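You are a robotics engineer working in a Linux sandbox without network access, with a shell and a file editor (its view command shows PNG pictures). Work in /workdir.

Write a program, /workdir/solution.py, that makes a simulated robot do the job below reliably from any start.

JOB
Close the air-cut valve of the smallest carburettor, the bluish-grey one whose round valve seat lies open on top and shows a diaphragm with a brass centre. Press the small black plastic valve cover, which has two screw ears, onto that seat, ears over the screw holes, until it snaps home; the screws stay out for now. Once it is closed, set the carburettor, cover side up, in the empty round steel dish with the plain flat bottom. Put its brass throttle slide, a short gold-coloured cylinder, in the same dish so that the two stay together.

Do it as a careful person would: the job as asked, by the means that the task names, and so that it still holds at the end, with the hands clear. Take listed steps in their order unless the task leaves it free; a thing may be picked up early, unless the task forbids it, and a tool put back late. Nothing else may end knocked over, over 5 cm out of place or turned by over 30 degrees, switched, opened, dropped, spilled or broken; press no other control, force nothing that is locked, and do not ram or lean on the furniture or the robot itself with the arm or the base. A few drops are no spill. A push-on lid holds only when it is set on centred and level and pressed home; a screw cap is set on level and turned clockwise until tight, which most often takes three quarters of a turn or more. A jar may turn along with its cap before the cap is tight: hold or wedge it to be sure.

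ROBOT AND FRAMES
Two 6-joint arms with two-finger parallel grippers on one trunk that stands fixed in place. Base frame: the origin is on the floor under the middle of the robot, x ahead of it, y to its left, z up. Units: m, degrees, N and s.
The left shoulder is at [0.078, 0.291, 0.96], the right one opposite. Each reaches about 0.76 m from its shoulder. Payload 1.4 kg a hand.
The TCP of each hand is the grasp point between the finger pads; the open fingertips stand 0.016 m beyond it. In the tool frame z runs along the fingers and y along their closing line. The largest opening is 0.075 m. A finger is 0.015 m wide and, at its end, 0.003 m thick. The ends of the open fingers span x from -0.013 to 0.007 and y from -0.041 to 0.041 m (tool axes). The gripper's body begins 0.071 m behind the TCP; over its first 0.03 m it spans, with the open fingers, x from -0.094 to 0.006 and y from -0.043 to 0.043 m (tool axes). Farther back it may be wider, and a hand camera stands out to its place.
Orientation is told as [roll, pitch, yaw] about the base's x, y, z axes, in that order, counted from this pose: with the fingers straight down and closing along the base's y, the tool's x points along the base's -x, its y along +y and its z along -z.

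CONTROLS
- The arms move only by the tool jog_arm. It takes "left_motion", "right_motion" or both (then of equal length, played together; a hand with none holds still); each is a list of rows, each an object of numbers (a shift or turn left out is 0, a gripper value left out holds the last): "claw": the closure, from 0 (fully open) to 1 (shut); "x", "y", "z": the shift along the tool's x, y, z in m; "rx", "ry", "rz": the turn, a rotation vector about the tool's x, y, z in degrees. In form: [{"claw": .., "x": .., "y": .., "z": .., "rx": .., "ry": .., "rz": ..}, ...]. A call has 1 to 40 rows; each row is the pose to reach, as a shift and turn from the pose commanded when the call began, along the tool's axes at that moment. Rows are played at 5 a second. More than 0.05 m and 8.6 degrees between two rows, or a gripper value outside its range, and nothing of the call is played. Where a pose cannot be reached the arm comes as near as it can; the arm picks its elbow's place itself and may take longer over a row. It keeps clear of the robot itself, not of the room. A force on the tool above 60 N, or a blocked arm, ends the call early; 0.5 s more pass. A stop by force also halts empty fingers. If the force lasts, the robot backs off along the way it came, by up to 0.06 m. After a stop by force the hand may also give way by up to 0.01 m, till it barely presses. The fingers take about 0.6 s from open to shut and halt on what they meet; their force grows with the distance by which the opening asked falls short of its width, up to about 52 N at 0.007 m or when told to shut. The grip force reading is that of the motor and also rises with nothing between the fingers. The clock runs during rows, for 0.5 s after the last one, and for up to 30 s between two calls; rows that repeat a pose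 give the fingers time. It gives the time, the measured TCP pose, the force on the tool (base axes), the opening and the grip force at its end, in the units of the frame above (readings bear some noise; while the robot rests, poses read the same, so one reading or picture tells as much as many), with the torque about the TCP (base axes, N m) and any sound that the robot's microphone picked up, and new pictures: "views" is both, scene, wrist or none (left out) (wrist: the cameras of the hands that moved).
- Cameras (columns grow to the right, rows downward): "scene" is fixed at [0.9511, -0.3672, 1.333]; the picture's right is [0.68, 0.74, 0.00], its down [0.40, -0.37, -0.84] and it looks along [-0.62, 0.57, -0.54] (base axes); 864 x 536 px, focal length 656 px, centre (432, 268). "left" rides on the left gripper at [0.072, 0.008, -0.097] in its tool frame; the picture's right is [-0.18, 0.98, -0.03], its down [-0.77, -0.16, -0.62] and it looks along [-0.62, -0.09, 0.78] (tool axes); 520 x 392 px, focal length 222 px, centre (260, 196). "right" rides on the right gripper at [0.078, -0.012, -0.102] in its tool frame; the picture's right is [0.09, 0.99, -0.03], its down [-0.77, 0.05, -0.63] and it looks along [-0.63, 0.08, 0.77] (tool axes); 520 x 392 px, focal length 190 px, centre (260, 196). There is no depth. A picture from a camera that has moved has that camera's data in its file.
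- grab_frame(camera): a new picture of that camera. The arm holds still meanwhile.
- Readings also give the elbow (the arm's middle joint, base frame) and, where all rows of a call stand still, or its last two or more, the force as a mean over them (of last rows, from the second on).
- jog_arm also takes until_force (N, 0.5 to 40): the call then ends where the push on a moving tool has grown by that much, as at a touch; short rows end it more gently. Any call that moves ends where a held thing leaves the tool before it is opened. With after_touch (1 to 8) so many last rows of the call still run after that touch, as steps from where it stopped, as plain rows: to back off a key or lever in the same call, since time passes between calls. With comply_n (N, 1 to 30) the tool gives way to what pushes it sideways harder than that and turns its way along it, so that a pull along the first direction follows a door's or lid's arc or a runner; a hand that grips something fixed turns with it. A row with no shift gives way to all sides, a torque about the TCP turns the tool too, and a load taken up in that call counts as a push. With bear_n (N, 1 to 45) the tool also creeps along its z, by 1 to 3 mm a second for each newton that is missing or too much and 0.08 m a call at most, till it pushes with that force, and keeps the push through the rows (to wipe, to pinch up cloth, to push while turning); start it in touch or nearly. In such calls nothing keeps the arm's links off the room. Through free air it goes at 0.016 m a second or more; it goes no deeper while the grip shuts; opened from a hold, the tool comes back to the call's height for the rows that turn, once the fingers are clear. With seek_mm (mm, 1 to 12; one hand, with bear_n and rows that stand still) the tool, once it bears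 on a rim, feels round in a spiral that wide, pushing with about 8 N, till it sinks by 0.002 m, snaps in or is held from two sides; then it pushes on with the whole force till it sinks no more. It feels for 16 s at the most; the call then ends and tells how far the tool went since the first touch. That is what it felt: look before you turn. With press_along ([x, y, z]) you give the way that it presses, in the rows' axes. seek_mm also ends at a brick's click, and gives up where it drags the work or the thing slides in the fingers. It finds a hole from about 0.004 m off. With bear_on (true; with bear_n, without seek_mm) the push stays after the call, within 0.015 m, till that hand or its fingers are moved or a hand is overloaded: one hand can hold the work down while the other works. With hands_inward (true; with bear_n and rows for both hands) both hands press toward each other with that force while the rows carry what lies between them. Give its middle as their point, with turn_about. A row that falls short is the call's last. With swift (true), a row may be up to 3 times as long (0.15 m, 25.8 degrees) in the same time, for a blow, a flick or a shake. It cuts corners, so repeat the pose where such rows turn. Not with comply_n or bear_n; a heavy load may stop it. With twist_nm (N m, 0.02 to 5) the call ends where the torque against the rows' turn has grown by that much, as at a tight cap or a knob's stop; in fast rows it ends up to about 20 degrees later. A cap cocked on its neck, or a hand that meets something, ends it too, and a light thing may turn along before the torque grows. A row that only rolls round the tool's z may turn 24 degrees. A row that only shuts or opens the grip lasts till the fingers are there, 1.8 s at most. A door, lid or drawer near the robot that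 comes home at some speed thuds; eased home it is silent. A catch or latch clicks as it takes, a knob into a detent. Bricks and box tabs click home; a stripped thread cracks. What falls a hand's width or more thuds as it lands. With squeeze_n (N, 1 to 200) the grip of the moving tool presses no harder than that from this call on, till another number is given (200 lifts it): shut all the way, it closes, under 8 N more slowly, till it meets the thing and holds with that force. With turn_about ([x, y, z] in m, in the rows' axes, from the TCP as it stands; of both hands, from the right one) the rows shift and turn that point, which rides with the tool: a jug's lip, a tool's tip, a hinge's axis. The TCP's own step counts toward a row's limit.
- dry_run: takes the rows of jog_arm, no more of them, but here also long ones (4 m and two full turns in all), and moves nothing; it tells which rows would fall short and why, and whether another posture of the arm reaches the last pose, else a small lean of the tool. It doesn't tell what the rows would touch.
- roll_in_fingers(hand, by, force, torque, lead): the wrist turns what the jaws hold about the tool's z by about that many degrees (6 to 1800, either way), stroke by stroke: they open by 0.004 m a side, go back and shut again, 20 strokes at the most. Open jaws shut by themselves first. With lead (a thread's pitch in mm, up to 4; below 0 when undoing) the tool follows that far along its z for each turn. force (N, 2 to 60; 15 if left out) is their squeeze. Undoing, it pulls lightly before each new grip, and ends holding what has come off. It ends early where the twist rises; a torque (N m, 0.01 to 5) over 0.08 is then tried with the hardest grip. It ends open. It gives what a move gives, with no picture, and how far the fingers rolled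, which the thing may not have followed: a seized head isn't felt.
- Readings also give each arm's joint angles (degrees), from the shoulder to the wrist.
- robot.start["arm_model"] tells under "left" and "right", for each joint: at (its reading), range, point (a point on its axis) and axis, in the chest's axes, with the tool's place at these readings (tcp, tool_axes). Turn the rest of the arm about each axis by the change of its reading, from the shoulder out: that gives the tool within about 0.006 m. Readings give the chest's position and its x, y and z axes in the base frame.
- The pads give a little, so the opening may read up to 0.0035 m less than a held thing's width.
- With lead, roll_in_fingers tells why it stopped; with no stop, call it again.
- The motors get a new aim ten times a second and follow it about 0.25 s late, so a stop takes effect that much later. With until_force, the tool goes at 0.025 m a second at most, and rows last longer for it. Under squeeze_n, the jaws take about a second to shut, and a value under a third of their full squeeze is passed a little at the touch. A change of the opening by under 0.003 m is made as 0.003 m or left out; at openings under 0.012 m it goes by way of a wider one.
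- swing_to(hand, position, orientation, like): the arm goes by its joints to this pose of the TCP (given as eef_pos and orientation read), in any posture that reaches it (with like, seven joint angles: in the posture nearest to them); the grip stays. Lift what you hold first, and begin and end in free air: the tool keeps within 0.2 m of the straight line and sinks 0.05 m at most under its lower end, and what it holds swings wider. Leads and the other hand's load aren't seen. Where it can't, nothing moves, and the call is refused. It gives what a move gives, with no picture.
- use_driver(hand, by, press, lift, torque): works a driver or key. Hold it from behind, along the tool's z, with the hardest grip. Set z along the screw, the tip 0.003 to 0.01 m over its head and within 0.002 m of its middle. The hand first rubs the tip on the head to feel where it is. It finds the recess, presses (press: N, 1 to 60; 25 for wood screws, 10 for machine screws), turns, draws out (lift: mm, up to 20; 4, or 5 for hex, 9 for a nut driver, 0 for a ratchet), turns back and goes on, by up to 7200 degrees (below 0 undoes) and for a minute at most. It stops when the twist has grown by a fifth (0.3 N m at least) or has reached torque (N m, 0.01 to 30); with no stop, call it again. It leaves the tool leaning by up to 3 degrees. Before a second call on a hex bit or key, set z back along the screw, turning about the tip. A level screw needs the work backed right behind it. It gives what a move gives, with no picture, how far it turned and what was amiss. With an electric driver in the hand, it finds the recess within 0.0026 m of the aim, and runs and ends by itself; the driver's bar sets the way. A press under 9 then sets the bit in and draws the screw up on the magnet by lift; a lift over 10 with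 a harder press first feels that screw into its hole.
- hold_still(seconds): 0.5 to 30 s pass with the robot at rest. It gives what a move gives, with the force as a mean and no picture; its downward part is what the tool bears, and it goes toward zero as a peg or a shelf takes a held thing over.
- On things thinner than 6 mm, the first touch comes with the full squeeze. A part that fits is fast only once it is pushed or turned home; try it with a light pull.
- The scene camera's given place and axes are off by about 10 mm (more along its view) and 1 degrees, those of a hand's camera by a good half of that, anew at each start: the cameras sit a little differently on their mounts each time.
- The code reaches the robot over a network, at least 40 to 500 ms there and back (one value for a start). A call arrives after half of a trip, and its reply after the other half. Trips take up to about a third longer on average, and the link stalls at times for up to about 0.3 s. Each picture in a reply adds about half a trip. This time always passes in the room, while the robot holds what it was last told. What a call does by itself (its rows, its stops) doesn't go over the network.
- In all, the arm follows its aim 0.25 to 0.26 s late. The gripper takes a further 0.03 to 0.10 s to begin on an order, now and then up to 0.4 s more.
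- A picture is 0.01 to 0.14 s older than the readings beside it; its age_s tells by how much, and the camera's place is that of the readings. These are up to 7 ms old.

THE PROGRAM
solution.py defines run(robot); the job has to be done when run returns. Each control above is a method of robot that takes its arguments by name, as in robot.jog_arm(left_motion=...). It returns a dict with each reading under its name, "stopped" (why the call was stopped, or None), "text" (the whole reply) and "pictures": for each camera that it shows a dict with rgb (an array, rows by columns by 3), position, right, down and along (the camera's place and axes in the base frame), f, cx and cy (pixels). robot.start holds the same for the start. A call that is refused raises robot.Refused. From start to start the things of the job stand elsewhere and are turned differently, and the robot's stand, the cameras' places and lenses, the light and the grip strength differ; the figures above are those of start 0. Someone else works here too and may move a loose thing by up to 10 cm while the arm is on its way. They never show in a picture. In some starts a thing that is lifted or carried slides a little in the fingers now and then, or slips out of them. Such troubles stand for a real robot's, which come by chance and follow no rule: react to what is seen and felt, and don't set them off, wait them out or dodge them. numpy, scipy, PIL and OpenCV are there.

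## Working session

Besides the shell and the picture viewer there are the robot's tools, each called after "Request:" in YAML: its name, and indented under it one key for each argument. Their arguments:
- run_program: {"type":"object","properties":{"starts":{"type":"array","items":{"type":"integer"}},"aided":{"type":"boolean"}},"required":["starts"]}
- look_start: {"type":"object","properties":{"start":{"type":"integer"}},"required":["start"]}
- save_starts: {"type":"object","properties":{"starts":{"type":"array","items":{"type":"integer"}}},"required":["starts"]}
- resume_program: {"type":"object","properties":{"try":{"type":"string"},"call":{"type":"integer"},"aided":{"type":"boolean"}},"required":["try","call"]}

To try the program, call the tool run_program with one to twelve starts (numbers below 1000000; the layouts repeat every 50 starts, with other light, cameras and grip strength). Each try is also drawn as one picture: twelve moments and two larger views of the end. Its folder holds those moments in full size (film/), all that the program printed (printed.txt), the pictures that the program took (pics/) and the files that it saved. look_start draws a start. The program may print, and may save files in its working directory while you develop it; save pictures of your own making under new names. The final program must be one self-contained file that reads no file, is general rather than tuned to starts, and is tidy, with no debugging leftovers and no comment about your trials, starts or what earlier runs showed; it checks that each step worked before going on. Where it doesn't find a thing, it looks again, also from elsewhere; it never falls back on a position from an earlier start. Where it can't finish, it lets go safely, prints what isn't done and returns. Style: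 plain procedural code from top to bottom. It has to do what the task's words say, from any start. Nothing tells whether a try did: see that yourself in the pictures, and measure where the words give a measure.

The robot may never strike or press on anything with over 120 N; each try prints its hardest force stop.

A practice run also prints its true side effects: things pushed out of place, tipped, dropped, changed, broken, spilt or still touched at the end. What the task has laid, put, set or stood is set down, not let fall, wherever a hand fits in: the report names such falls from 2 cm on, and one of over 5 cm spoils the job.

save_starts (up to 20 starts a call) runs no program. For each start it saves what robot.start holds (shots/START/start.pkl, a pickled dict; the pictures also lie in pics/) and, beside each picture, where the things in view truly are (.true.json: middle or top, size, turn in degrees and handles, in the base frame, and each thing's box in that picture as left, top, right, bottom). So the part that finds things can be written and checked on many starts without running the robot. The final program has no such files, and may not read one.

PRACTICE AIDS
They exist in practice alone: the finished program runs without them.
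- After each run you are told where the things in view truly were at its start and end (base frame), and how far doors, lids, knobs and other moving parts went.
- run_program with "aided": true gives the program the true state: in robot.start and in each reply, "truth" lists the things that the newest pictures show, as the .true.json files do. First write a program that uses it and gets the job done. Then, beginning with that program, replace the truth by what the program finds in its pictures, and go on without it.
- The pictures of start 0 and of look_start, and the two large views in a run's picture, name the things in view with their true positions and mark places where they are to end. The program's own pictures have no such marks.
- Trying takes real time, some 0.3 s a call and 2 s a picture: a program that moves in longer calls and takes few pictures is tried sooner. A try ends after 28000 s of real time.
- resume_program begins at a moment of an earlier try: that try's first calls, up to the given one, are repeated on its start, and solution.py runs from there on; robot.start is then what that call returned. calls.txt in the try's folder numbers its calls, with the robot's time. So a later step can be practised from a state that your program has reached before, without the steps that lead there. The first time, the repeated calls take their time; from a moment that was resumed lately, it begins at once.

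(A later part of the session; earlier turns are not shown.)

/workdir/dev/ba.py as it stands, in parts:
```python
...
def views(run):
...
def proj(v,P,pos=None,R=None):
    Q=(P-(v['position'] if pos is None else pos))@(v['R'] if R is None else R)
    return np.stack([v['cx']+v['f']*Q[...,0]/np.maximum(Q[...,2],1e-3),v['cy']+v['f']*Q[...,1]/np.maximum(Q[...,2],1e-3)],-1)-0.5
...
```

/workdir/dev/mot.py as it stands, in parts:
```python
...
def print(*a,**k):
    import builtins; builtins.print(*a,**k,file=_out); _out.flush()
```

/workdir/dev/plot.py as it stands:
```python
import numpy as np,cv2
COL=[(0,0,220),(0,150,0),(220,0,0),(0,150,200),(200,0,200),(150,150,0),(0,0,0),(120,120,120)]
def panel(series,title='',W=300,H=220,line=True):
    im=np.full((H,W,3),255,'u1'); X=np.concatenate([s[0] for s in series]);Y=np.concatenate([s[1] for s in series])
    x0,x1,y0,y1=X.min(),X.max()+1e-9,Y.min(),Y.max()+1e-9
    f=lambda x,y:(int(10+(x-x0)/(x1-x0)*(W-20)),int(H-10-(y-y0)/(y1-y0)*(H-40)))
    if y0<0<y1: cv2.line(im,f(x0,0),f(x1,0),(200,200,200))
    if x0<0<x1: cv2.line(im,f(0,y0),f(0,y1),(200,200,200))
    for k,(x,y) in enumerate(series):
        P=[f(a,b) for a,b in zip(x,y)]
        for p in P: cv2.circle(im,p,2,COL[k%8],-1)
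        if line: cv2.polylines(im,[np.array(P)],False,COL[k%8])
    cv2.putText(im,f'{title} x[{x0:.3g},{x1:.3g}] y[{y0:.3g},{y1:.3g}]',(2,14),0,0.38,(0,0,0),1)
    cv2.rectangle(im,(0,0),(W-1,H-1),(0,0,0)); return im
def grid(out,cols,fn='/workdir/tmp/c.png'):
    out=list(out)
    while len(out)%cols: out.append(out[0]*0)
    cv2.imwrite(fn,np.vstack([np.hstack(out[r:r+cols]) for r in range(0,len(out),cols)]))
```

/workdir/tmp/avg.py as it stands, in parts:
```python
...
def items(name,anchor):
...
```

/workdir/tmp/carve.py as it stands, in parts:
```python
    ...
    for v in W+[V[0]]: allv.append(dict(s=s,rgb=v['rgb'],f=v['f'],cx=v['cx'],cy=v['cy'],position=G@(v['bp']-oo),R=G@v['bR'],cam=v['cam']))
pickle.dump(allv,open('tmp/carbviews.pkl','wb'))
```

```bash
cd /workdir && cut -c1-150 runs/014_start11/out.txt; cat > tmp/t.py <<'E'
import sys; sys.path.insert(0,'dev')
from ba import *; from plot import grid
V,_=views('014_start11'); out=[]
for v in V[3:]:
    if v['cam']=='scene': sc=v; continue
    a=v['tR'].T@sc['along']; ax=0 if abs(a[1])>0.5 else 1
    U,Z=np.meshgrid(np.arange(-0.13,0.13,0.0005),np.arange(-0.24,0.04,0.0005))
    P=np.zeros(U.shape+(3,)); P[...,ax]=U; P[...,2]=Z
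    if ax==1: P[...,0]=-0.03
    im=cv2.remap(sc['rgb'][...,::-1].copy(),proj(sc,P@v['tR'].T+v['tp']).astype('f4'),None,cv2.INTER_CUBIC)
    im=(255*(im/255.)**0.6).astype('u1')
    for x in range(-120,130,20):
        for z in range(-240,40,20): cv2.circle(im,((x+130)*2,(z+240)*2),2,(0,0,255) if x==0 or z==0 else (255,0,0),-1)
    out.append(im)
grid(out,3)
E
python tmp/t.py
```

```text
[0.40567311 0.01574919 0.97      ]
3  t 4.1 [0.4343, -0.0067, 0.949] [-46.2, -1.1, 85.7] F [-1.3, -4.9, 1.3] w 0.0751 0.0 None []
no 1 -1
6  t 6.5 [0.4198, 0.0154, 0.9241] [-1.2, -45.9, -2.8] F [-0.9, 0.4, -0.2] w 0.0751 0.1 None []
9  t 9.2 [0.4459, -0.0026, 0.9606] [18.6, 46.1, 174.6] F [-3.3, -5.4, 0.1] w 0.0751 0.0 None []
13  t 13.0 [0.4322, -0.0053, 0.9394] [-45.9, 0.9, 86.2] F [-0.8, -0.8, -0.8] w 0.0241 0.0 None []
no 1 -1
16  t 15.4 [0.4196, 0.0159, 0.9242] [-1.0, -45.7, -3.0] F [2.9, 5.5, -0.6] w 0.0241 0.2 None []
19  t 18.1 [0.4456, -0.0026, 0.9604] [18.5, 46.0, 174.5] F [-2.9, -6.6, 0.2] w 0.0241 0.0 None []
```

View /workdir/tmp/c.png

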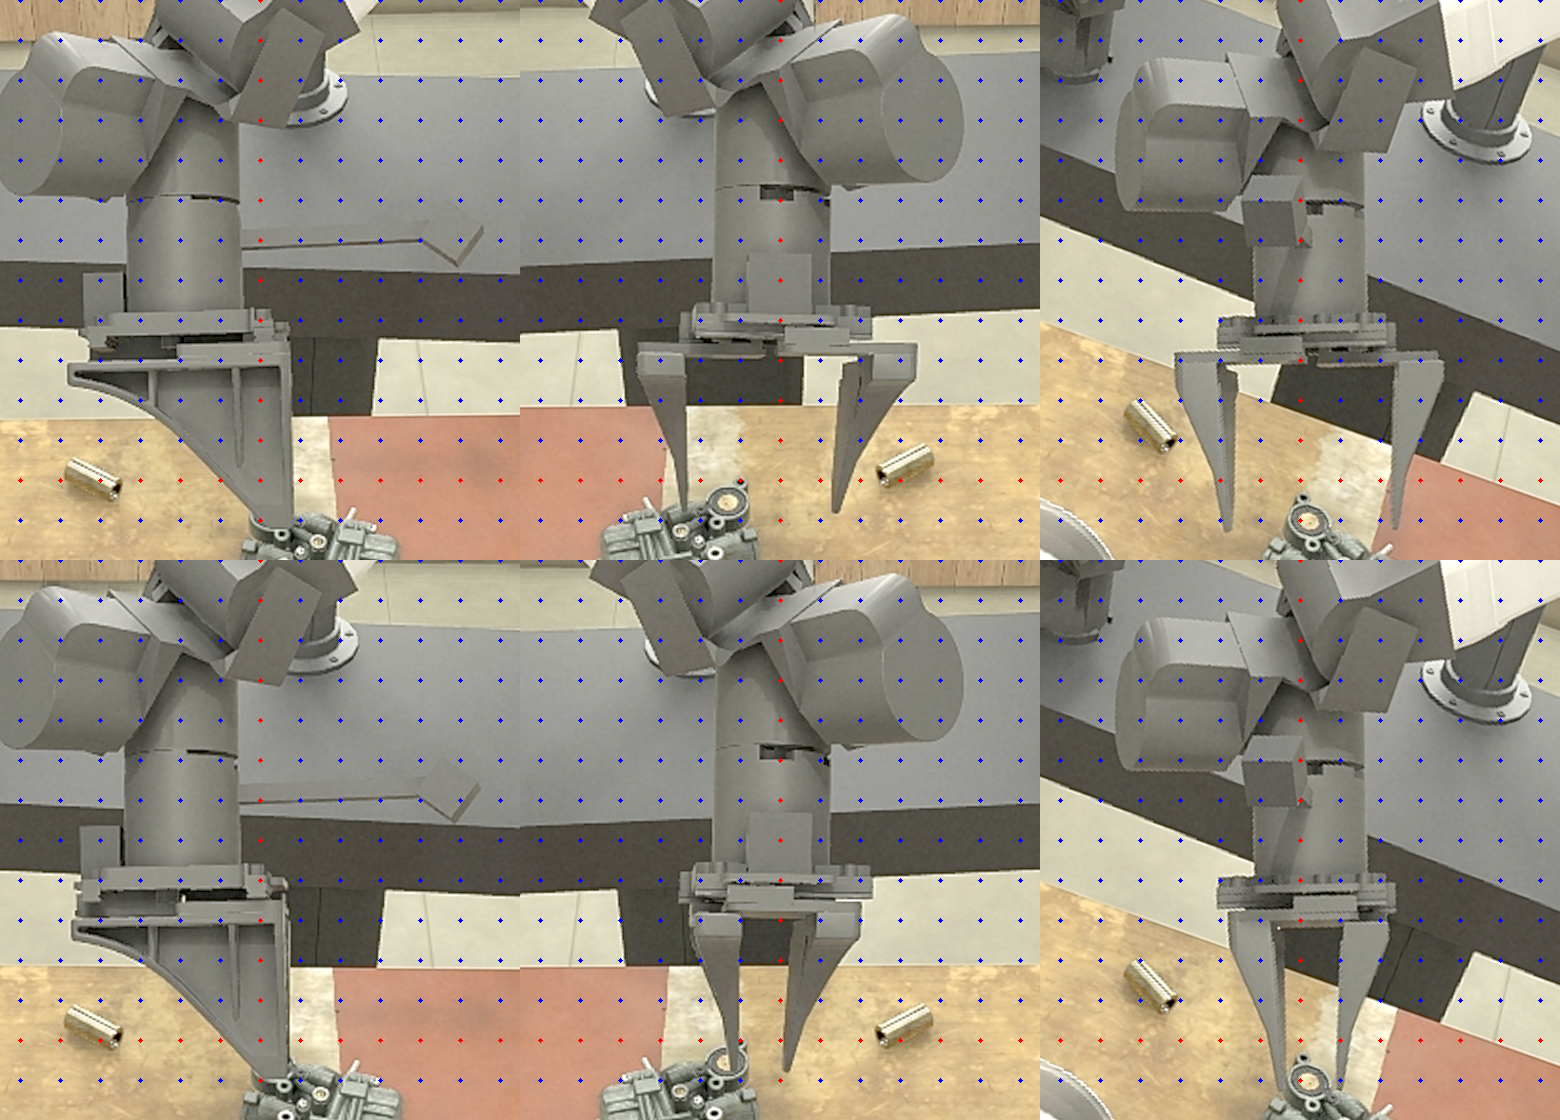

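```bash
cd /workdir
cat > tmp/t.py <<'E'
import sys; sys.path.insert(0,'dev')
from ba import *; from plot import grid
V=pickle.load(open('tmp/carbviews.pkl','rb')); out=[]
for a in range(0,360,30):
    def cost(v):
        p=v['position']-[0,0,0.025]; az=np.degrees(np.arctan2(p[1],p[0])); return abs((az-a+180)%360-180)/100+np.linalg.norm(p)/v['f']*1000
    v=min(V,key=cost); c=proj(v,np.array([0,0,0.025])); d=np.linalg.norm(v['position']-[0,0,0.025]); z=3.0*d/v['f']*1000; S=390
    im=cv2.warpAffine(v['rgb'][...,::-1].copy(),np.array([[-z,0,S/2+z*c[0]],[0,-z,S/2+z*c[1]]]),(S,S),flags=cv2.INTER_CUBIC)
    im=(255*(im/255.)**0.75).astype('u1')
    cv2.putText(im,f"{v['s']} {np.round(v['position']*1000)}",(2,14),0,0.5,(255,255,255),1); out.append(im)
grid(out,4)
E
python tmp/t.py
```

```text
(no output)
```

View /workdir/tmp/c.png

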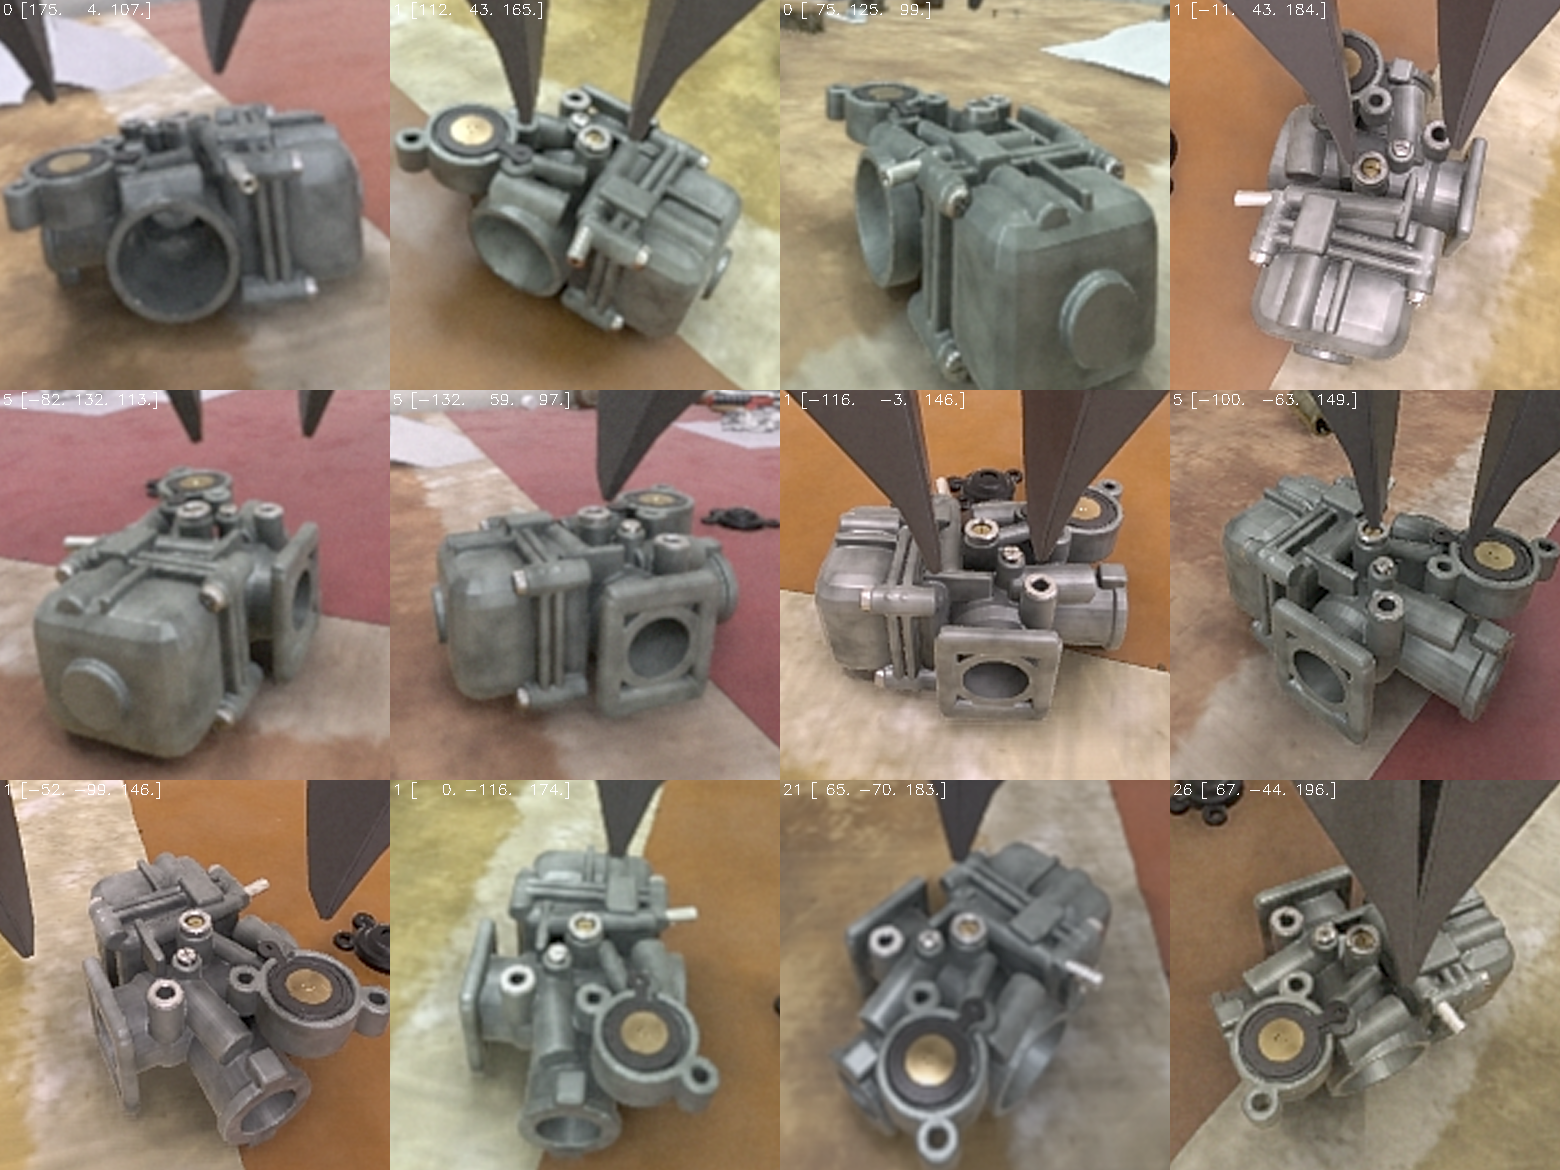

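```bash
cd /workdir && python tmp/top.py >/dev/null
```

```text
(no output)
```

View /workdir/tmp/c.png

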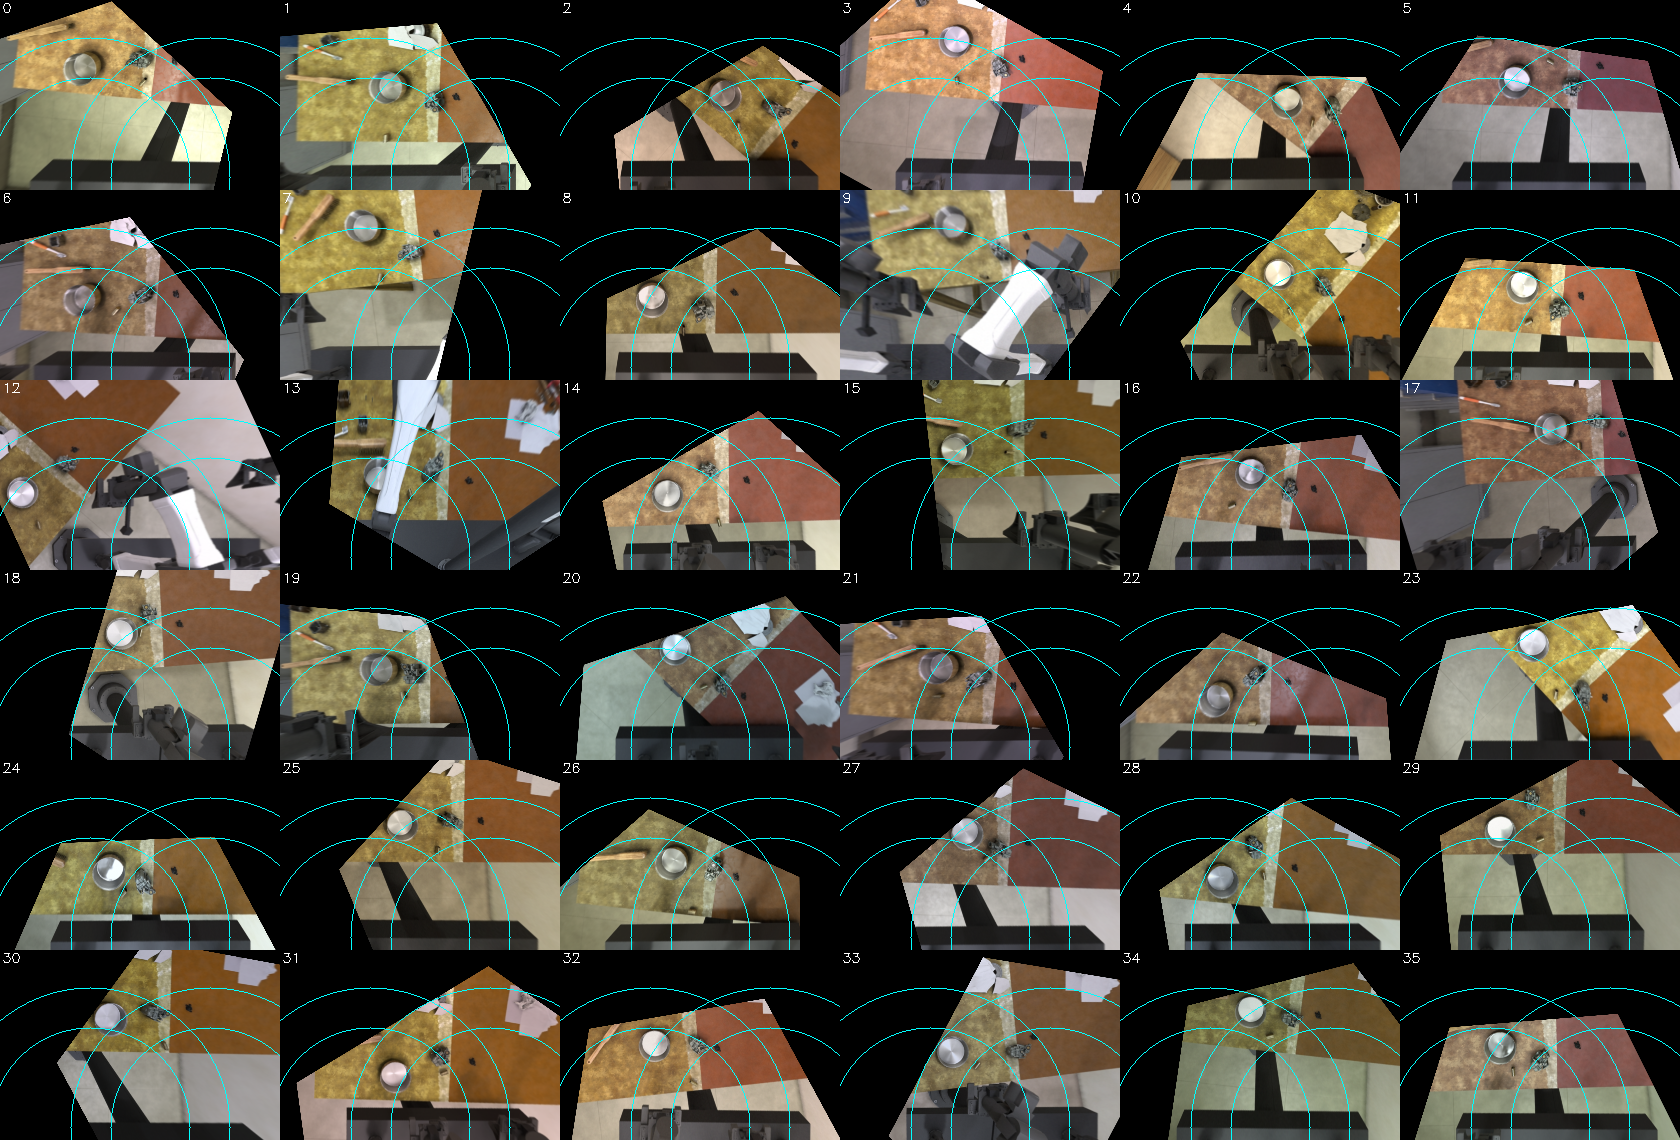

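```bash
cd /workdir && mkdir -p src && cat > src/a_geometry.py <<'E'
"""Close the small carburettor's air-cut valve, then put it and its throttle slide in the dish.

Lengths are in mm and angles in degrees. A pose is a 4 x 4 matrix (or a stack of them) in the
bench frame: the base frame raised to the bench top. A place is (x, y, yaw) on the bench.
"""
from itertools import product
from types import SimpleNamespace as Record

import cv2
import numpy as np
from scipy import sparse
from scipy.spatial.transform import Rotation


# ---------------------------------------------------------------- poses and arm kinematics

X, Y, Z = 0, 1, 2
UPPER_ARM, FOREARM, WRIST, ELBOW_KINK = 264.0, 252.24, 74.0, 13.76
JOINT_LOW = np.array([-140, -88, 0, -88, -88, -118])
JOINT_HIGH = np.array([140, 118, 161, 88, 88, 118])


def shift(x, y, z):
    offset = np.stack(np.broadcast_arrays(x, y, z), -1)
    pose = np.zeros(offset.shape[:-1] + (4, 4)) + np.eye(4)
    pose[..., :3, 3] = offset
    return pose


def turn(axis, degrees):
    angle = np.radians(degrees)
    pose = np.zeros(angle.shape + (4, 4)) + np.eye(4)
    i, j = (axis + 1) % 3, (axis + 2) % 3
    pose[..., i, i] = pose[..., j, j] = np.cos(angle)
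    pose[..., j, i], pose[..., i, j] = np.sin(angle), -np.sin(angle)
    return pose


def from_vector(vector):
    """The pose for a shift and a rotation vector, given as six numbers."""
    pose = shift(*np.moveaxis(vector[..., :3], -1, 0))
    pose[..., :3, :3] = Rotation.from_rotvec(vector[..., 3:], degrees=True).as_matrix()
    return pose


def to_vector(pose):
    rotation = Rotation.from_matrix(pose[..., :3, :3]).as_rotvec(degrees=True)
    return np.concatenate([pose[..., :3, 3], rotation], -1)


def invert(pose):
    return np.linalg.inv(pose)


def apply(pose, points):
    return points @ np.swapaxes(pose[..., :3, :3], -1, -2) + pose[..., None, :3, 3]


def pose_of(place, height=0.0):
    place = np.asarray(place, float)
    return shift(place[..., 0], place[..., 1], height) @ turn(Z, place[..., 2])


def place_of(pose):
    return np.array([pose[X, 3], pose[Y, 3], np.degrees(np.arctan2(pose[Y, 0], pose[X, 0]))])


def raised(pose, height):
    return shift(0, 0, height) @ pose


def wrap(degrees):
    return (degrees + 180) % 360 - 180


def length(vector):
    return np.linalg.norm(vector, axis=-1)


def forward(side, joints):
    """Tool pose in the base frame for six joint angles; side is 1 (left) or -1 (right)."""
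    q = np.moveaxis(joints, -1, 0)
    return (shift(60, 300 * side, 960) @ turn(Z, q[0]) @ shift(20, 0, 0)
            @ turn(Y, q[1]) @ shift(0, 0, UPPER_ARM) @ turn(Y, q[2]) @ shift(0, 0, FOREARM)
            @ turn(Y, q[3] + ELBOW_KINK) @ shift(0, 0, WRIST)
            @ turn(X, q[4]) @ turn(Z, q[5]) @ shift(44, 0, 166.3))


def inverse(side, pose):
    """Joint angles for a tool pose in the base frame; beyond reach the elbow comes out straight."""
    axes = np.moveaxis(pose[..., :3, :], (-1, -2), (0, 1))
    x, y, z = axes[3] - 166.3 * axes[Z] - 44 * axes[X]
    x, y, z = x - 60, y - 300 * side, z - 960
    swing = np.arctan2(y, x)
    outward = axes[:, X] * np.cos(swing) + axes[:, Y] * np.sin(swing)
    sideways = axes[:, Y] * np.cos(swing) - axes[:, X] * np.sin(swing)
    pitch = np.arctan2(outward[Z], axes[Z, Z]) % (2 * np.pi)
    out, up = np.hypot(x, y) - 20 - WRIST * np.sin(pitch), z - WRIST * np.cos(pitch)
    cosine = (out ** 2 + up ** 2 - UPPER_ARM ** 2 - FOREARM ** 2) / (2 * UPPER_ARM * FOREARM)
    elbow = np.arccos(np.clip(cosine, -1, 1))
    shoulder = np.arctan2(out, up) - np.arctan2(FOREARM * np.sin(elbow),
                                                UPPER_ARM + FOREARM * np.cos(elbow))
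    return np.degrees(np.stack([swing, shoulder, elbow,
                                pitch - shoulder - elbow - np.radians(ELBOW_KINK),
                                -np.arcsin(np.clip(sideways[Z], -1, 1)),
                                np.arctan2(sideways[X], sideways[Y])], -1))


def joint_margin(joints):
    """How far a posture stays from the joints' ends and from a stretched elbow."""
    room = np.minimum(joints - JOINT_LOW - [0, 0, 12, 0, 0, 0], JOINT_HIGH - joints)
    return room.min(-1)


# ---------------------------------------------------------------- shapes

def box(xs, ys, zs):
    return np.array(list(product(xs, ys, zs)), float)


def disc(x, y, radius, *heights):
    angle = np.radians(np.arange(0, 360, 10))
    return np.array([(x + radius * np.cos(a), y + radius * np.sin(a), z)
                     for a in angle for z in heights])


def finger(sign, width, part=slice(0, 3)):
    """Corners of a finger in the tool frame, from its tip to its root."""
    sections = [((-6, 7), (0, 2.5), [16]), ((-25, 7), (0, 7), [-4]), ((-80, 7), (0, 25), [-62])]
    corners = np.vstack([box(*section) for section in sections[part]])
    return (corners + [0, width / 2, 0]) * [1, sign, 1]


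def hand_parts(width):
    half = max(48, width / 2 + 27)
    return [finger(1, width), finger(-1, width), box((-95, 7), (-half, half), (-125, -60))]


E
cat > src/b_cameras.py <<'E'
# ---------------------------------------------------------------- pictures

def project(view, points):
    """Pixel coordinates of bench-frame points."""
    local = (points - view.pose[:3, 3]) @ view.pose[:3, :3]
    return view.centre + view.focal * local[..., :2] / np.maximum(local[..., 2:], 1)


def paint(canvas, corners, value):
    """Fill the convex hull of some (column, row) points."""
    hull = cv2.convexHull(np.round(corners * 16).astype(np.int32))
    cv2.fillConvexPoly(canvas, hull, value, shift=4)


def from_above(view, image, middle, half, step, height=0.0):
    """An image of the view as it lies on a level plane; x runs along the rows, y down the columns."""
    ticks = np.arange(-round(half / step), round(half / step) + 1) * step
    x, y = np.meshgrid(ticks + middle[X], ticks + middle[Y])
    pixels = project(view, np.dstack([x, y, np.full(x.shape, height)]))
    return cv2.remap(image, pixels.astype(np.float32), None, cv2.INTER_LINEAR)


def blur(image, sigma):
    return cv2.GaussianBlur(image, (0, 0), sigma)


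def camera_pose(picture):
    pose = shift(*np.multiply(picture['position'], 1000))
    axes = np.stack([picture['right'], picture['down'], picture['along']], 1)
    pose[:3, :3] = Rotation.from_matrix(axes).as_matrix()
    return pose


def make_view(picture, arm=None):
    """A picture as brightness and warmth (red over blue), with the robot's dark grey as neutral."""
    rgb = np.asarray(picture['rgb'], np.float32)
    grey = rgb.mean(2)
    smooth = blur(rgb, 0.7) + 12
    warmth = np.log(smooth[..., 0] / smooth[..., 2])
    warmth -= np.percentile(warmth[grey <= np.percentile(grey, 12)], 35)
    view = Record(arm=arm, grey=grey, warmth=warmth, focal=picture['f'], slip=np.zeros(6), tips=[],
                  centre=np.array([picture['cx'], picture['cy']]) - 0.5, free=np.ones_like(grey),
                  given=camera_pose(picture), doubt=np.repeat([12.0, 1.0], 3))
    if arm:
        view.joints, view.width, view.doubt = arm.joints, arm.width, np.repeat([0.6, 0.2], 3)
        view.pose = arm.mount
        for part in hand_parts(arm.width):
            paint(view.free, project(view, part), 0)
        view.free = cv2.erode(view.free, np.ones((4, 4)))
    return view


def peak(scores):
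    """Value and position (last axis first, between the samples) of an array's highest point."""
    index = np.array(np.unravel_index(scores.argmax(), scores.shape))
    position = index.astype(float)
    for axis, step in enumerate(np.eye(scores.ndim, dtype=int)):
        if 0 < index[axis] < scores.shape[axis] - 1:
            before, at, after = (scores[tuple(index + k * step)] for k in (-1, 0, 1))
            position[axis] += (after - before) / (4 * at - 2 * before - 2 * after + 1e-9)
    return scores.max(), position[::-1]


def find_fingertips(view):
    """Note where the two fingertips show, as pairs of a tool-frame point and its pixel."""
    in_tool = Record(pose=view.arm.mount, centre=view.centre, focal=view.focal)
    half, reach, fine = 14, 26, 8
    for sign in (1, -1):
        tip = np.array([7, sign * view.width / 2, 16])
        pixel = project(in_tool, tip)
        canvas = np.ones((fine * (2 * half + 1),) * 2, np.float32)
        corners = project(in_tool, finger(sign, view.width, slice(0, 2)))
        paint(canvas, (corners - pixel + half + 0.5) * fine - 0.5, 0)
        template = cv2.resize(canvas, None, fx=1 / fine, fy=1 / fine, interpolation=cv2.INTER_AREA)
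        near = cv2.dilate(1 - np.round(template), np.ones((9, 9)))
        patch = cv2.getRectSubPix(np.log(view.grey + 20), (2 * (half + reach) + 1,) * 2, pixel)
        scores = cv2.matchTemplate(patch, blur(template, 0.7), cv2.TM_CCOEFF_NORMED, mask=near)
        score, position = peak(np.nan_to_num(scores, posinf=0))
        if score > 0.85:
            view.tips.append((tip, pixel + position - reach))


# ---------------------------------------------------------------- self-calibration

def find_marks(view):
    """Spots in the bench top's mottling: their sight lines, places on the bench and descriptors."""
    eye, along = view.pose[:3, 3], view.pose[:3, 2]
    middle = eye + along * min(eye[Z] / max(-along[Z], 0.1), 250 if view.arm else 1500)
    half = 320 if view.arm else 520
    layers = np.dstack([np.log(view.grey + 8), view.warmth, view.free])
    grey, warmth, free = cv2.split(from_above(view, layers, middle, half, 1))
    detail = np.clip(128 + 500 * (blur(grey, 0.8) - blur(grey, 12)), 0, 255).astype(np.uint8)
    usable = cv2.erode(np.uint8((blur(warmth, 2) > 0.12) & (free > 0.99)), np.ones((13, 13)))
    spots, looks = cv2.SIFT_create(contrastThreshold=0.02).detectAndCompute(detail, usable)
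    best = np.argsort([-spot.response for spot in spots])[:1800 if view.arm else 4000]
    view.marks = np.array([spots[i].pt for i in best]).reshape(-1, 2) - 0.25 - half + middle[:2]
    view.looks = looks[best] if len(best) else None
    pixels = project(view, np.pad(view.marks, ((0, 0), (0, 1))))
    view.rays = np.c_[(pixels - view.centre) / view.focal, np.ones(len(pixels))]


def link_marks(job, view):
    """Pair the newest view's marks with those of the earlier views that overlap it most."""
    def squares(other):
        return {tuple(square) for square in other.marks // 25}

    newest, covered = len(job.views) - 1, squares(view)
    overlap = [len(covered & squares(other)) for other in job.views[:-1]]
    for index in np.argsort(overlap)[-6:]:
        other = job.views[index]
        if overlap[index] < 8:
            continue
        twins = cv2.BFMatcher().knnMatch(view.looks, other.looks, k=2)
        pairs = np.array([(a.queryIdx, a.trainIdx) for a, b in twins
                          if a.distance < 0.78 * b.distance
                          and length(view.marks[a.queryIdx] - other.marks[a.trainIdx]) < 120])
        if len(pairs) < 15:
            continue
        _, agree = cv2.findHomography(view.marks[pairs[:, 0]], other.marks[pairs[:, 1]],
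                                      cv2.RANSAC, 1.5)
        pairs = job.random.permutation(pairs[agree[:, 0] > 0])[:70]
        if len(pairs) >= 15:
            job.links += [(newest, index, *view.rays[a], *other.rays[b]) for a, b in pairs]


def adopt(job, errors):
    """Put the bench height, the joints' zero errors and the cameras' mounting errors into effect."""
    job.errors, job.bench = errors, 780 + errors[0]
    for arm, own in zip(job.arms, errors[1:].reshape(2, -1)):
        arm.zero, arm.mount = own[:6], arm.given_mount @ from_vector(own[6:12])
        views = [view for view in job.views if view.arm is arm]
        joints = np.reshape([view.joints for view in views], (-1, 6))
        for view, pose in zip(views, forward(arm.side, joints + arm.zero) @ arm.mount):
            view.given = pose
    poses = raised(np.array([view.given for view in job.views]), -job.bench)
    poses = poses @ from_vector(np.array([view.slip for view in job.views]))
    for view, pose in zip(job.views, poses):
        view.pose = pose
    return poses


def calibrate(job, rounds):
    """Adjust the errors and every view's own small slip till marks and fingertips agree."""
    links = np.reshape(job.links, (-1, 8))
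    ends = links[:, :2].astype(int).T
    tips = [(view, *seen) for view in job.views for seen in view.tips]
    count = len(job.errors)
    doubt = np.concatenate([ERROR_DOUBT] + [view.doubt for view in job.views])

    def landing(poses, end):
        pose = poses[ends[end]]
        ray = np.einsum('nij,nj->ni', pose[:, :3, :3], links[:, 2 + 3 * end:5 + 3 * end])
        ray *= pose[:, Z, 3:] / np.maximum(-ray[:, 2:], 0.05)
        return pose[:, :2, 3] + ray[:, :2], np.minimum(length(ray), 400)[:, None]

    def gap(first, second):
        return ((first[0] - second[0]) * 1000 / (first[1] + second[1])).ravel()

    def tip_gap():
        return np.ravel([project(Record(**{**vars(view), 'pose': view.arm.mount}), tip) - pixel
                         for view, tip, pixel in tips]) / 0.4

    for remaining in reversed(range(rounds)):
        errors, columns, nudge = job.errors, [], 1e-4
        for change in np.vstack([np.eye(count) * nudge, np.zeros(count)]):
            poses = adopt(job, errors + change)
            landed = landing(poses, 0), landing(poses, 1)
            columns.append(np.r_[gap(*landed), tip_gap()])
        misfit = columns.pop()
        rows = np.arange(2 * len(links))
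        by_slip = sparse.csr_matrix((len(misfit), 6 * len(poses)))
        for axis, end in product(range(6), range(2)):
            moved = list(landed)
            moved[end] = landing(poses @ from_vector(np.eye(6)[axis] * nudge), end)
            where = rows, np.repeat(6 * ends[end] + axis, 2)
            by_slip += sparse.csr_matrix((gap(*moved) - misfit[rows], where), by_slip.shape)
        slopes = sparse.hstack([sparse.csr_matrix((columns - misfit).T), by_slip]).tocsr() / nudge
        tolerance = 1.5 * 1.5 ** remaining
        weight = np.repeat(1 / (1 + (length(misfit.reshape(-1, 2)) / tolerance) ** 2), 2)
        values = np.concatenate([errors] + [view.slip for view in job.views])
        normal = (slopes.T @ sparse.diags(weight) @ slopes).toarray() + np.diag(doubt ** -2)
        values -= np.linalg.solve(normal, slopes.T @ (weight * misfit) + values / doubt ** 2)
        for view, slip in zip(job.views, values[count:].reshape(-1, 6)):
            view.slip = slip
        adopt(job, values[:count])
    job.misfit = misfit


ERROR_DOUBT = np.array([15] + 2 * [0.7, 0.7, 0.7, 3, 3, 3, 4, 4, 10, 0.6, 0.6, 0.6])


def add_view(job, picture, arm=None):
    view = make_view(picture, arm)
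    job.views.append(view)
    adopt(job, job.errors)
    find_marks(view)
    link_marks(job, view)
    return view


E
cat > dev/off.py <<'E'
import sys,pickle,glob,time; sys.path.insert(0,'/workdir/dev')
for f in sorted(glob.glob('/workdir/src/[a-y]*.py')): exec(compile(open(f).read(),f,'exec'))
from plot import grid,panel
np.set_printoptions(linewidth=220,precision=2,suppress=True)
def rpose(o,h):
    T=shift(*np.multiply(o[h+'_eef_pos'],1000)); T[:3,:3]=Rotation.from_euler('xyz',o[h+'_orientation'],degrees=True).as_matrix(); return T@turn(Y,180)
def load(run,nmax=99):
    log=pickle.load(open(f'/workdir/runs/{run}/log.pkl','rb')); s=log[0][2]
    job=Record(views=[],links=[],errors=np.zeros(len(ERROR_DOUBT)),random=np.random.default_rng(0))
    job.arms=[Record(name=h,side=sd,given_mount=invert(rpose(s,h))@camera_pose(s['pictures'][h])) for h,sd in (('left',1),('right',-1))]
    for a in job.arms: a.mount=a.given_mount
    truth={}
    for i,(n,k,o) in enumerate(log):
        for t in o.get('truth') or []: truth[t['name']]=t
        for a in job.arms:
            if a.name+'_eef_pos' in o: a.joints=inverse(a.side,rpose(o,a.name)); a.width=o[a.name+'_gripper_width']*1000
        for c,p in o['pictures'].items():
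            if (i==0 and c!='scene') or len(job.views)>=nmax or (c=='scene' and job.views): continue
            v=add_view(job,p,{a.name:a for a in job.arms}.get(c)); v.truth=dict(truth); v.rgb=p['rgb']
            if v.arm and v.width>20: find_fingertips(v)
    return job
E
cat > tmp/t.py <<'E'
exec(open('dev/off.py').read())
for s in (0,1,2,5,7,14,21,26):
    t=time.time(); job=load(f'012_start{s}'); t1=time.time(); calibrate(job,10); calibrate(job,2)
    m=length(job.misfit.reshape(-1,2)); n=len(job.links)
    print(s,'t %.1f %.1f'%(t1-t,time.time()-t1),n,'med',np.median(m[:n]).round(2),'tips',len(m)-n,np.percentile(m[n:],[50,90])*0.4,'z',job.bench.round(1),job.views[0].truth['small carburettor']['foot_top_z'][0])
    print(job.errors[1:].reshape(2,-1),np.std([v.slip for v in job.views[1:]],0))
    pickle.dump(job,open(f'tmp/job{s}.pkl','wb'))
E
python tmp/t.py
```

```text
0 t 5.4 1.0 7815 med 0.84 tips 36 [0.35 1.45] z 777.9 0.782
[[  0.45  -0.06   0.71  -0.46   0.22  -0.76  -1.86  -1.66 -21.96  -0.21  -0.06   0.43]
 [ -1.15  -0.34   1.16  -0.71  -2.25   1.27   5.32  -4.33   9.8    0.45   0.49  -0.27]] [0.82 0.88 0.6  0.15 0.17 0.19]
1 t 6.4 1.0 8243 med 0.65 tips 34 [0.31 0.83] z 767.9 0.771
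[[ 1.82  0.25  0.5   0.37  2.35 -0.26  3.36  2.24 11.54  0.21 -0.3   0.61]
 [ 0.46 -0.12  0.13 -1.7  -0.35 -0.58  3.22  0.33 -0.47  0.02 -0.49 -0.68]] [0.53 0.72 0.59 0.17 0.21 0.14]
2 t 8.6 1.1 8878 med 0.59 tips 38 [0.34 0.56] z 777.6 0.78
[[ 0.18  0.37 -0.07 -0.27  0.9  -1.95 -2.05  1.47  4.67 -0.19 -0.17 -0.17]
 [-0.4   0.11 -0.53  0.13  0.39 -1.56 -0.87 -6.61  6.09 -0.02 -0.16  0.52]] [0.59 0.55 0.46 0.13 0.15 0.09]
5 t 6.8 0.8 7237 med 0.76 tips 38 [0.28 0.45] z 783.6 0.785
[[-1.15 -0.45  0.91 -0.36 -0.56 -0.41  0.49  0.66 11.87  0.92 -0.54  0.24]
 [-1.31  0.15  0.31  2.5  -0.15 -1.18  3.51 -2.78  2.23  0.17  0.07  0.11]] [0.79 0.92 0.48 0.15 0.17 0.19]
7 t 6.5 0.8 6870 med 0.85 tips 32 [0.5  1.04] z 783.2 0.784
[[ 1.61  0.14 -0.17  2.41  2.16 -0.04 -7.36 -2.68  2.83  0.31 -0.61  0.57]
 [ 0.36 -0.12  0.1   0.67 -0.88 -4.85  1.1  -1.79 -3.25 -0.49  0.56  0.05]] [0.84 0.73 0.42 0.13 0.21 0.14]
14 t 6.5 1.0 8618 med 0.62 tips 28 [0.35 0.78] z 770.7 0.778
[[ -1.64   0.5   -0.13  -3.05   0.14  -0.24  -0.96  -8.09 -16.43  -0.4    0.36   0.78]
 [ -2.43   3.15  -3.09   4.99   1.73  -2.06  -3.47  -1.6   -1.64   0.18   0.54  -0.06]] [1.12 0.72 0.87 0.22 0.23 0.18]
21 t 6.8 1.1 8612 med 0.58 tips 42 [0.29 0.62] z 778.2 0.781
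[[ 1.86  0.6  -0.24  1.63 -1.95  2.08  5.58 -1.16  2.2  -0.23  0.11 -0.06]
 [ 1.54  0.16 -0.68 -3.61 -2.32 -2.92  3.67 -0.85  4.85  0.84 -0.02 -0.84]] [0.52 0.77 0.71 0.17 0.18 0.2 ]
26 t 8.3 0.9 7427 med 0.75 tips 31 [0.28 0.85] z 773.9 0.776
[[ 0.59  0.21  0.23  1.93 -0.57  1.39  2.96  4.56  0.79  0.14 -0.01 -0.77]
 [-0.33  0.55 -0.25  0.44 -2.81 -2.83  1.27 -4.24  4.97  0.1  -0.66 -0.28]] [0.37 0.65 0.68 0.16 0.14 0.15]
```

```bash
cd /workdir && cat > tmp/ext.py <<'E'
exec(open('dev/off.py').read())
src=open('src/b_cameras.py').read()
a=src.index('def calibrate'); b=src.index('ERROR_DOUBT = ')
code=src[a:b].replace("links[:, 2 + 3 * end:5 + 3 * end])","undist(job,links[:, 2 + 3 * end:5 + 3 * end],ends[end]))").replace("tip) - pixel","tip) - (view.centre+view.focal*undist(job,np.r_[(pixel-view.centre)/view.focal,1][None],np.array([view.i]))[0,:2])").replace("job.misfit = misfit","job.misfit = misfit; job.cost=((1.5**2*np.log1p((length(misfit.reshape(-1,2))/1.5)**2)).sum(),((values/doubt)[count:]**2).sum(),((values/doubt)[:count]**2).sum())")
exec(code)
def undist(job,r,idx):
    k=job.lens[idx]; r2=(r[:,:2]**2).sum(1); return np.c_[r[:,:2]*(1+k[:,0]/100+k[:,1]/100*r2)[:,None]+k[:,2:4]/100,r[:,2]]
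def adopt(job, errors):
    job.errors, job.bench = errors, 780 + errors[0]; job.lens=np.zeros((len(job.views),4))
    for arm, own in zip(job.arms, errors[1:].reshape(2, -1)):
        arm.zero, arm.mount = own[:6], arm.given_mount @ from_vector(own[6:12])
        views = [view for view in job.views if view.arm is arm]
        q = np.reshape([view.joints for view in views], (-1, 6)); job.lens[[v.i for v in views]]=own[12:16]
        tau=np.array([v.tau for v in views]); dr=np.array([v.dir for v in views])
        P=from_vector(np.r_[own[28:31],own[31:33],0])@forward(arm.side, q + arm.zero+tau*own[16:22]+dr*own[22:28]+(q-q.mean(0))*own[33:39]/100+np.tanh(tau*[1,1,1,10,10,30])*own[39:45]) @ arm.mount
        for view, pose in zip(views, P): view.given = pose
    poses = raised(np.array([view.given for view in job.views]), -job.bench)
    poses = poses @ from_vector(np.array([view.slip for view in job.views]))
    for view, pose in zip(job.views, poses): view.pose = pose
    return poses
G=dict(f=[(12,13,3)],k=[(13,14,3)],pp=[(14,16,3)],sag=[(17,19,0.3),(19,22,2)],back=[(22,28,0.3)],base=[(28,31,5),(31,33,1)],gear=[(33,39,1)],play=[(42,45,0.5)])
for s in map(int,sys.argv[1].split(',')):
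  for sel in sys.argv[2:]:
    job=pickle.load(open(f'tmp/job{s}.pkl','rb'))
    for i,v in enumerate(job.views):
        v.i=i
        if v.arm:
            h=lambda q:(forward(1,q)@[-40,0,-100,1])[2]
            v.tau=np.array([-(h(v.joints+e*0.01)-h(v.joints))/np.radians(0.01)/1000*12 for e in np.eye(6)])
            v.dir=np.clip(v.joints-inverse(1,raised(forward(1,v.joints),40)),-0.5,0.5)*2
    d=np.r_[0.7, 0.7, 0.7, 3, 3, 3, 4, 4, 10, 0.6, 0.6, 0.6,np.full(33,1e-4)]
    for g in sel.split('+'):
        for a,b,x in G.get(g,[]): d[a:b]=x
    ERROR_DOUBT=np.r_[15,d,d]; job.errors=np.r_[job.errors[0],np.pad(job.errors[1:].reshape(2,-1),((0,0),(0,33))).ravel()]
    calibrate(job,3);calibrate(job,1);calibrate(job,1); calibrate(job,1)
    e=job.errors[1:].reshape(2,-1)[:,12:][:,d[12:]>1e-3]
    print(s,sel.ljust(8),np.round(job.cost),'dz %.1f'%(job.bench-1000*job.views[0].truth['small carburettor']['foot_top_z'][0]),e[0],e[1])
E
python tmp/ext.py 0,7,14,21 none f k pp sag back base gear play
```

```text
0 none     [7221.  225.   19.] dz -4.1 [] []
0 f        [7211.  227.   19.] dz -3.9 [-0.2] [0.11]
0 k        [7220.  224.   19.] dz -4.0 [-0.04] [-0.05]
0 pp       [7179.  241.   20.] dz -2.4 [-0.08 -0.21] [ 0.22 -1.7 ]
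0 sag      [7215.  185.   19.] dz -4.3 [ 0.07  0.26  0.09 -0.87  0.04] [ 0.03  0.29  0.7   0.08 -0.02]
0 back     [7221.  224.   19.] dz -4.1 [ 0.   -0.03  0.12  0.    0.    0.  ] [ 0.   -0.    0.19  0.    0.    0.  ]
0 base     [7206.  107.   27.] dz 0.3 [ 2.36  6.31  0.32  0.14 -1.42] [ 1.11 -6.98 -1.29 -0.15 -1.29]
0 gear     [7212.  190.   25.] dz 0.5 [-0.11  0.8  -0.38 -0.95  0.66 -0.55] [-0.09 -0.11 -0.77 -1.81 -0.18 -0.04]
0 play     [7220.  223.   20.] dz -3.7 [-0.02 -0.15  0.08] [-0.02 -0.   -0.02]
7 none     [6265.  186.   18.] dz -0.8 [] []
7 f        [6262.  188.   18.] dz -0.7 [0.03] [-0.13]
7 k        [6264.  187.   18.] dz -0.8 [-0.] [-0.06]
7 pp       [6251.  184.   20.] dz -0.8 [-0.02 -0.1 ] [ 0.25 -0.86]
7 sag      [6251.  163.   18.] dz -2.2 [ 0.02  0.19  0.32 -0.29  0.01] [ 0.06  0.08 -0.25 -0.31  0.  ]
7 back     [6255.  166.   18.] dz 2.1 [ 0.   -0.13 -0.01 -0.03  0.    0.  ] [ 0.   -0.05 -0.   -0.01  0.    0.  ]
7 base     [6247.  129.   22.] dz 0.1 [ 2.29  6.93 -1.36  0.34 -0.86] [ 1.09 -3.04  0.1  -0.1  -1.1 ]
7 gear     [6244.  146.   23.] dz 0.1 [-0.78 -0.66 -1.63 -1.18  0.25 -0.17] [-0.61  0.57 -0.55 -0.15  0.41 -0.39]
7 play     [6259.  175.   18.] dz -2.2 [ 0.41 -0.07  0.01] [ 0.01 -0.04  0.01]
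14 none     [5685.  336.   74.] dz -7.4 [] []
14 f        [5685.  335.   74.] dz -7.4 [0.01] [-0.01]
14 k        [5686.  331.   75.] dz -7.3 [0.01] [-0.09]
14 pp       [5685.  330.   75.] dz -7.5 [ 0.03 -0.11] [ 0.05 -0.09]
14 sag      [5674.  268.   48.] dz -2.4 [ 0.19 -0.39  0.34  0.57  0.04] [ 0.47 -0.46  1.07 -0.06  0.02]
14 back     [5682.  307.   59.] dz -4.0 [ 0.   -0.06 -0.05  0.03  0.    0.  ] [ 0.   -0.19 -0.41 -0.05  0.    0.  ]
14 base     [5657.  248.   59.] dz 0.8 [-9.67  9.48  7.21  0.04 -0.66] [  8.79 -10.71  -8.62  -1.08  -0.65]
14 gear     [5655.  199.   56.] dz -2.1 [ 0.15  0.91  0.04 -1.06 -0.69 -0.22] [-2.13  0.03 -3.02 -0.31  0.24  0.17]
14 play     [5676.  310.   71.] dz -8.0 [0.09 0.08 0.07] [ 0.84 -0.05  0.01]
21 none     [4999.  216.   25.] dz -2.8 [] []
21 f        [4995.  217.   25.] dz -2.7 [-0.1] [-0.01]
21 k        [4999.  216.   25.] dz -2.8 [0.01] [-0.]
21 pp       [4997.  215.   25.] dz -2.7 [0.03 0.04] [-0.01 -0.08]
21 sag      [4993.  164.   29.] dz -1.7 [ 0.14  0.19  0.96  0.12 -0.01] [ 0.19 -0.02  0.41  1.44  0.06]
21 back     [4995.  165.   25.] dz -0.9 [ 0.   -0.21 -0.03 -0.02  0.    0.  ] [ 0.   -0.08 -0.11  0.03  0.    0.  ]
21 base     [4992.  130.   24.] dz -0.4 [ 8.03  3.96 -3.56  0.44 -0.84] [-8.32 -4.48  3.35  0.02 -0.78]
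21 gear     [4991.  162.   30.] dz -1.5 [ 0.41  0.52 -0.57  0.17  0.1  -0.14] [-0.06  0.8  -0.53 -1.13 -1.36 -0.14]
21 play     [4997.  185.   26.] dz -4.4 [ 0.32 -0.06 -0.03] [0.12 0.19 0.13]
```

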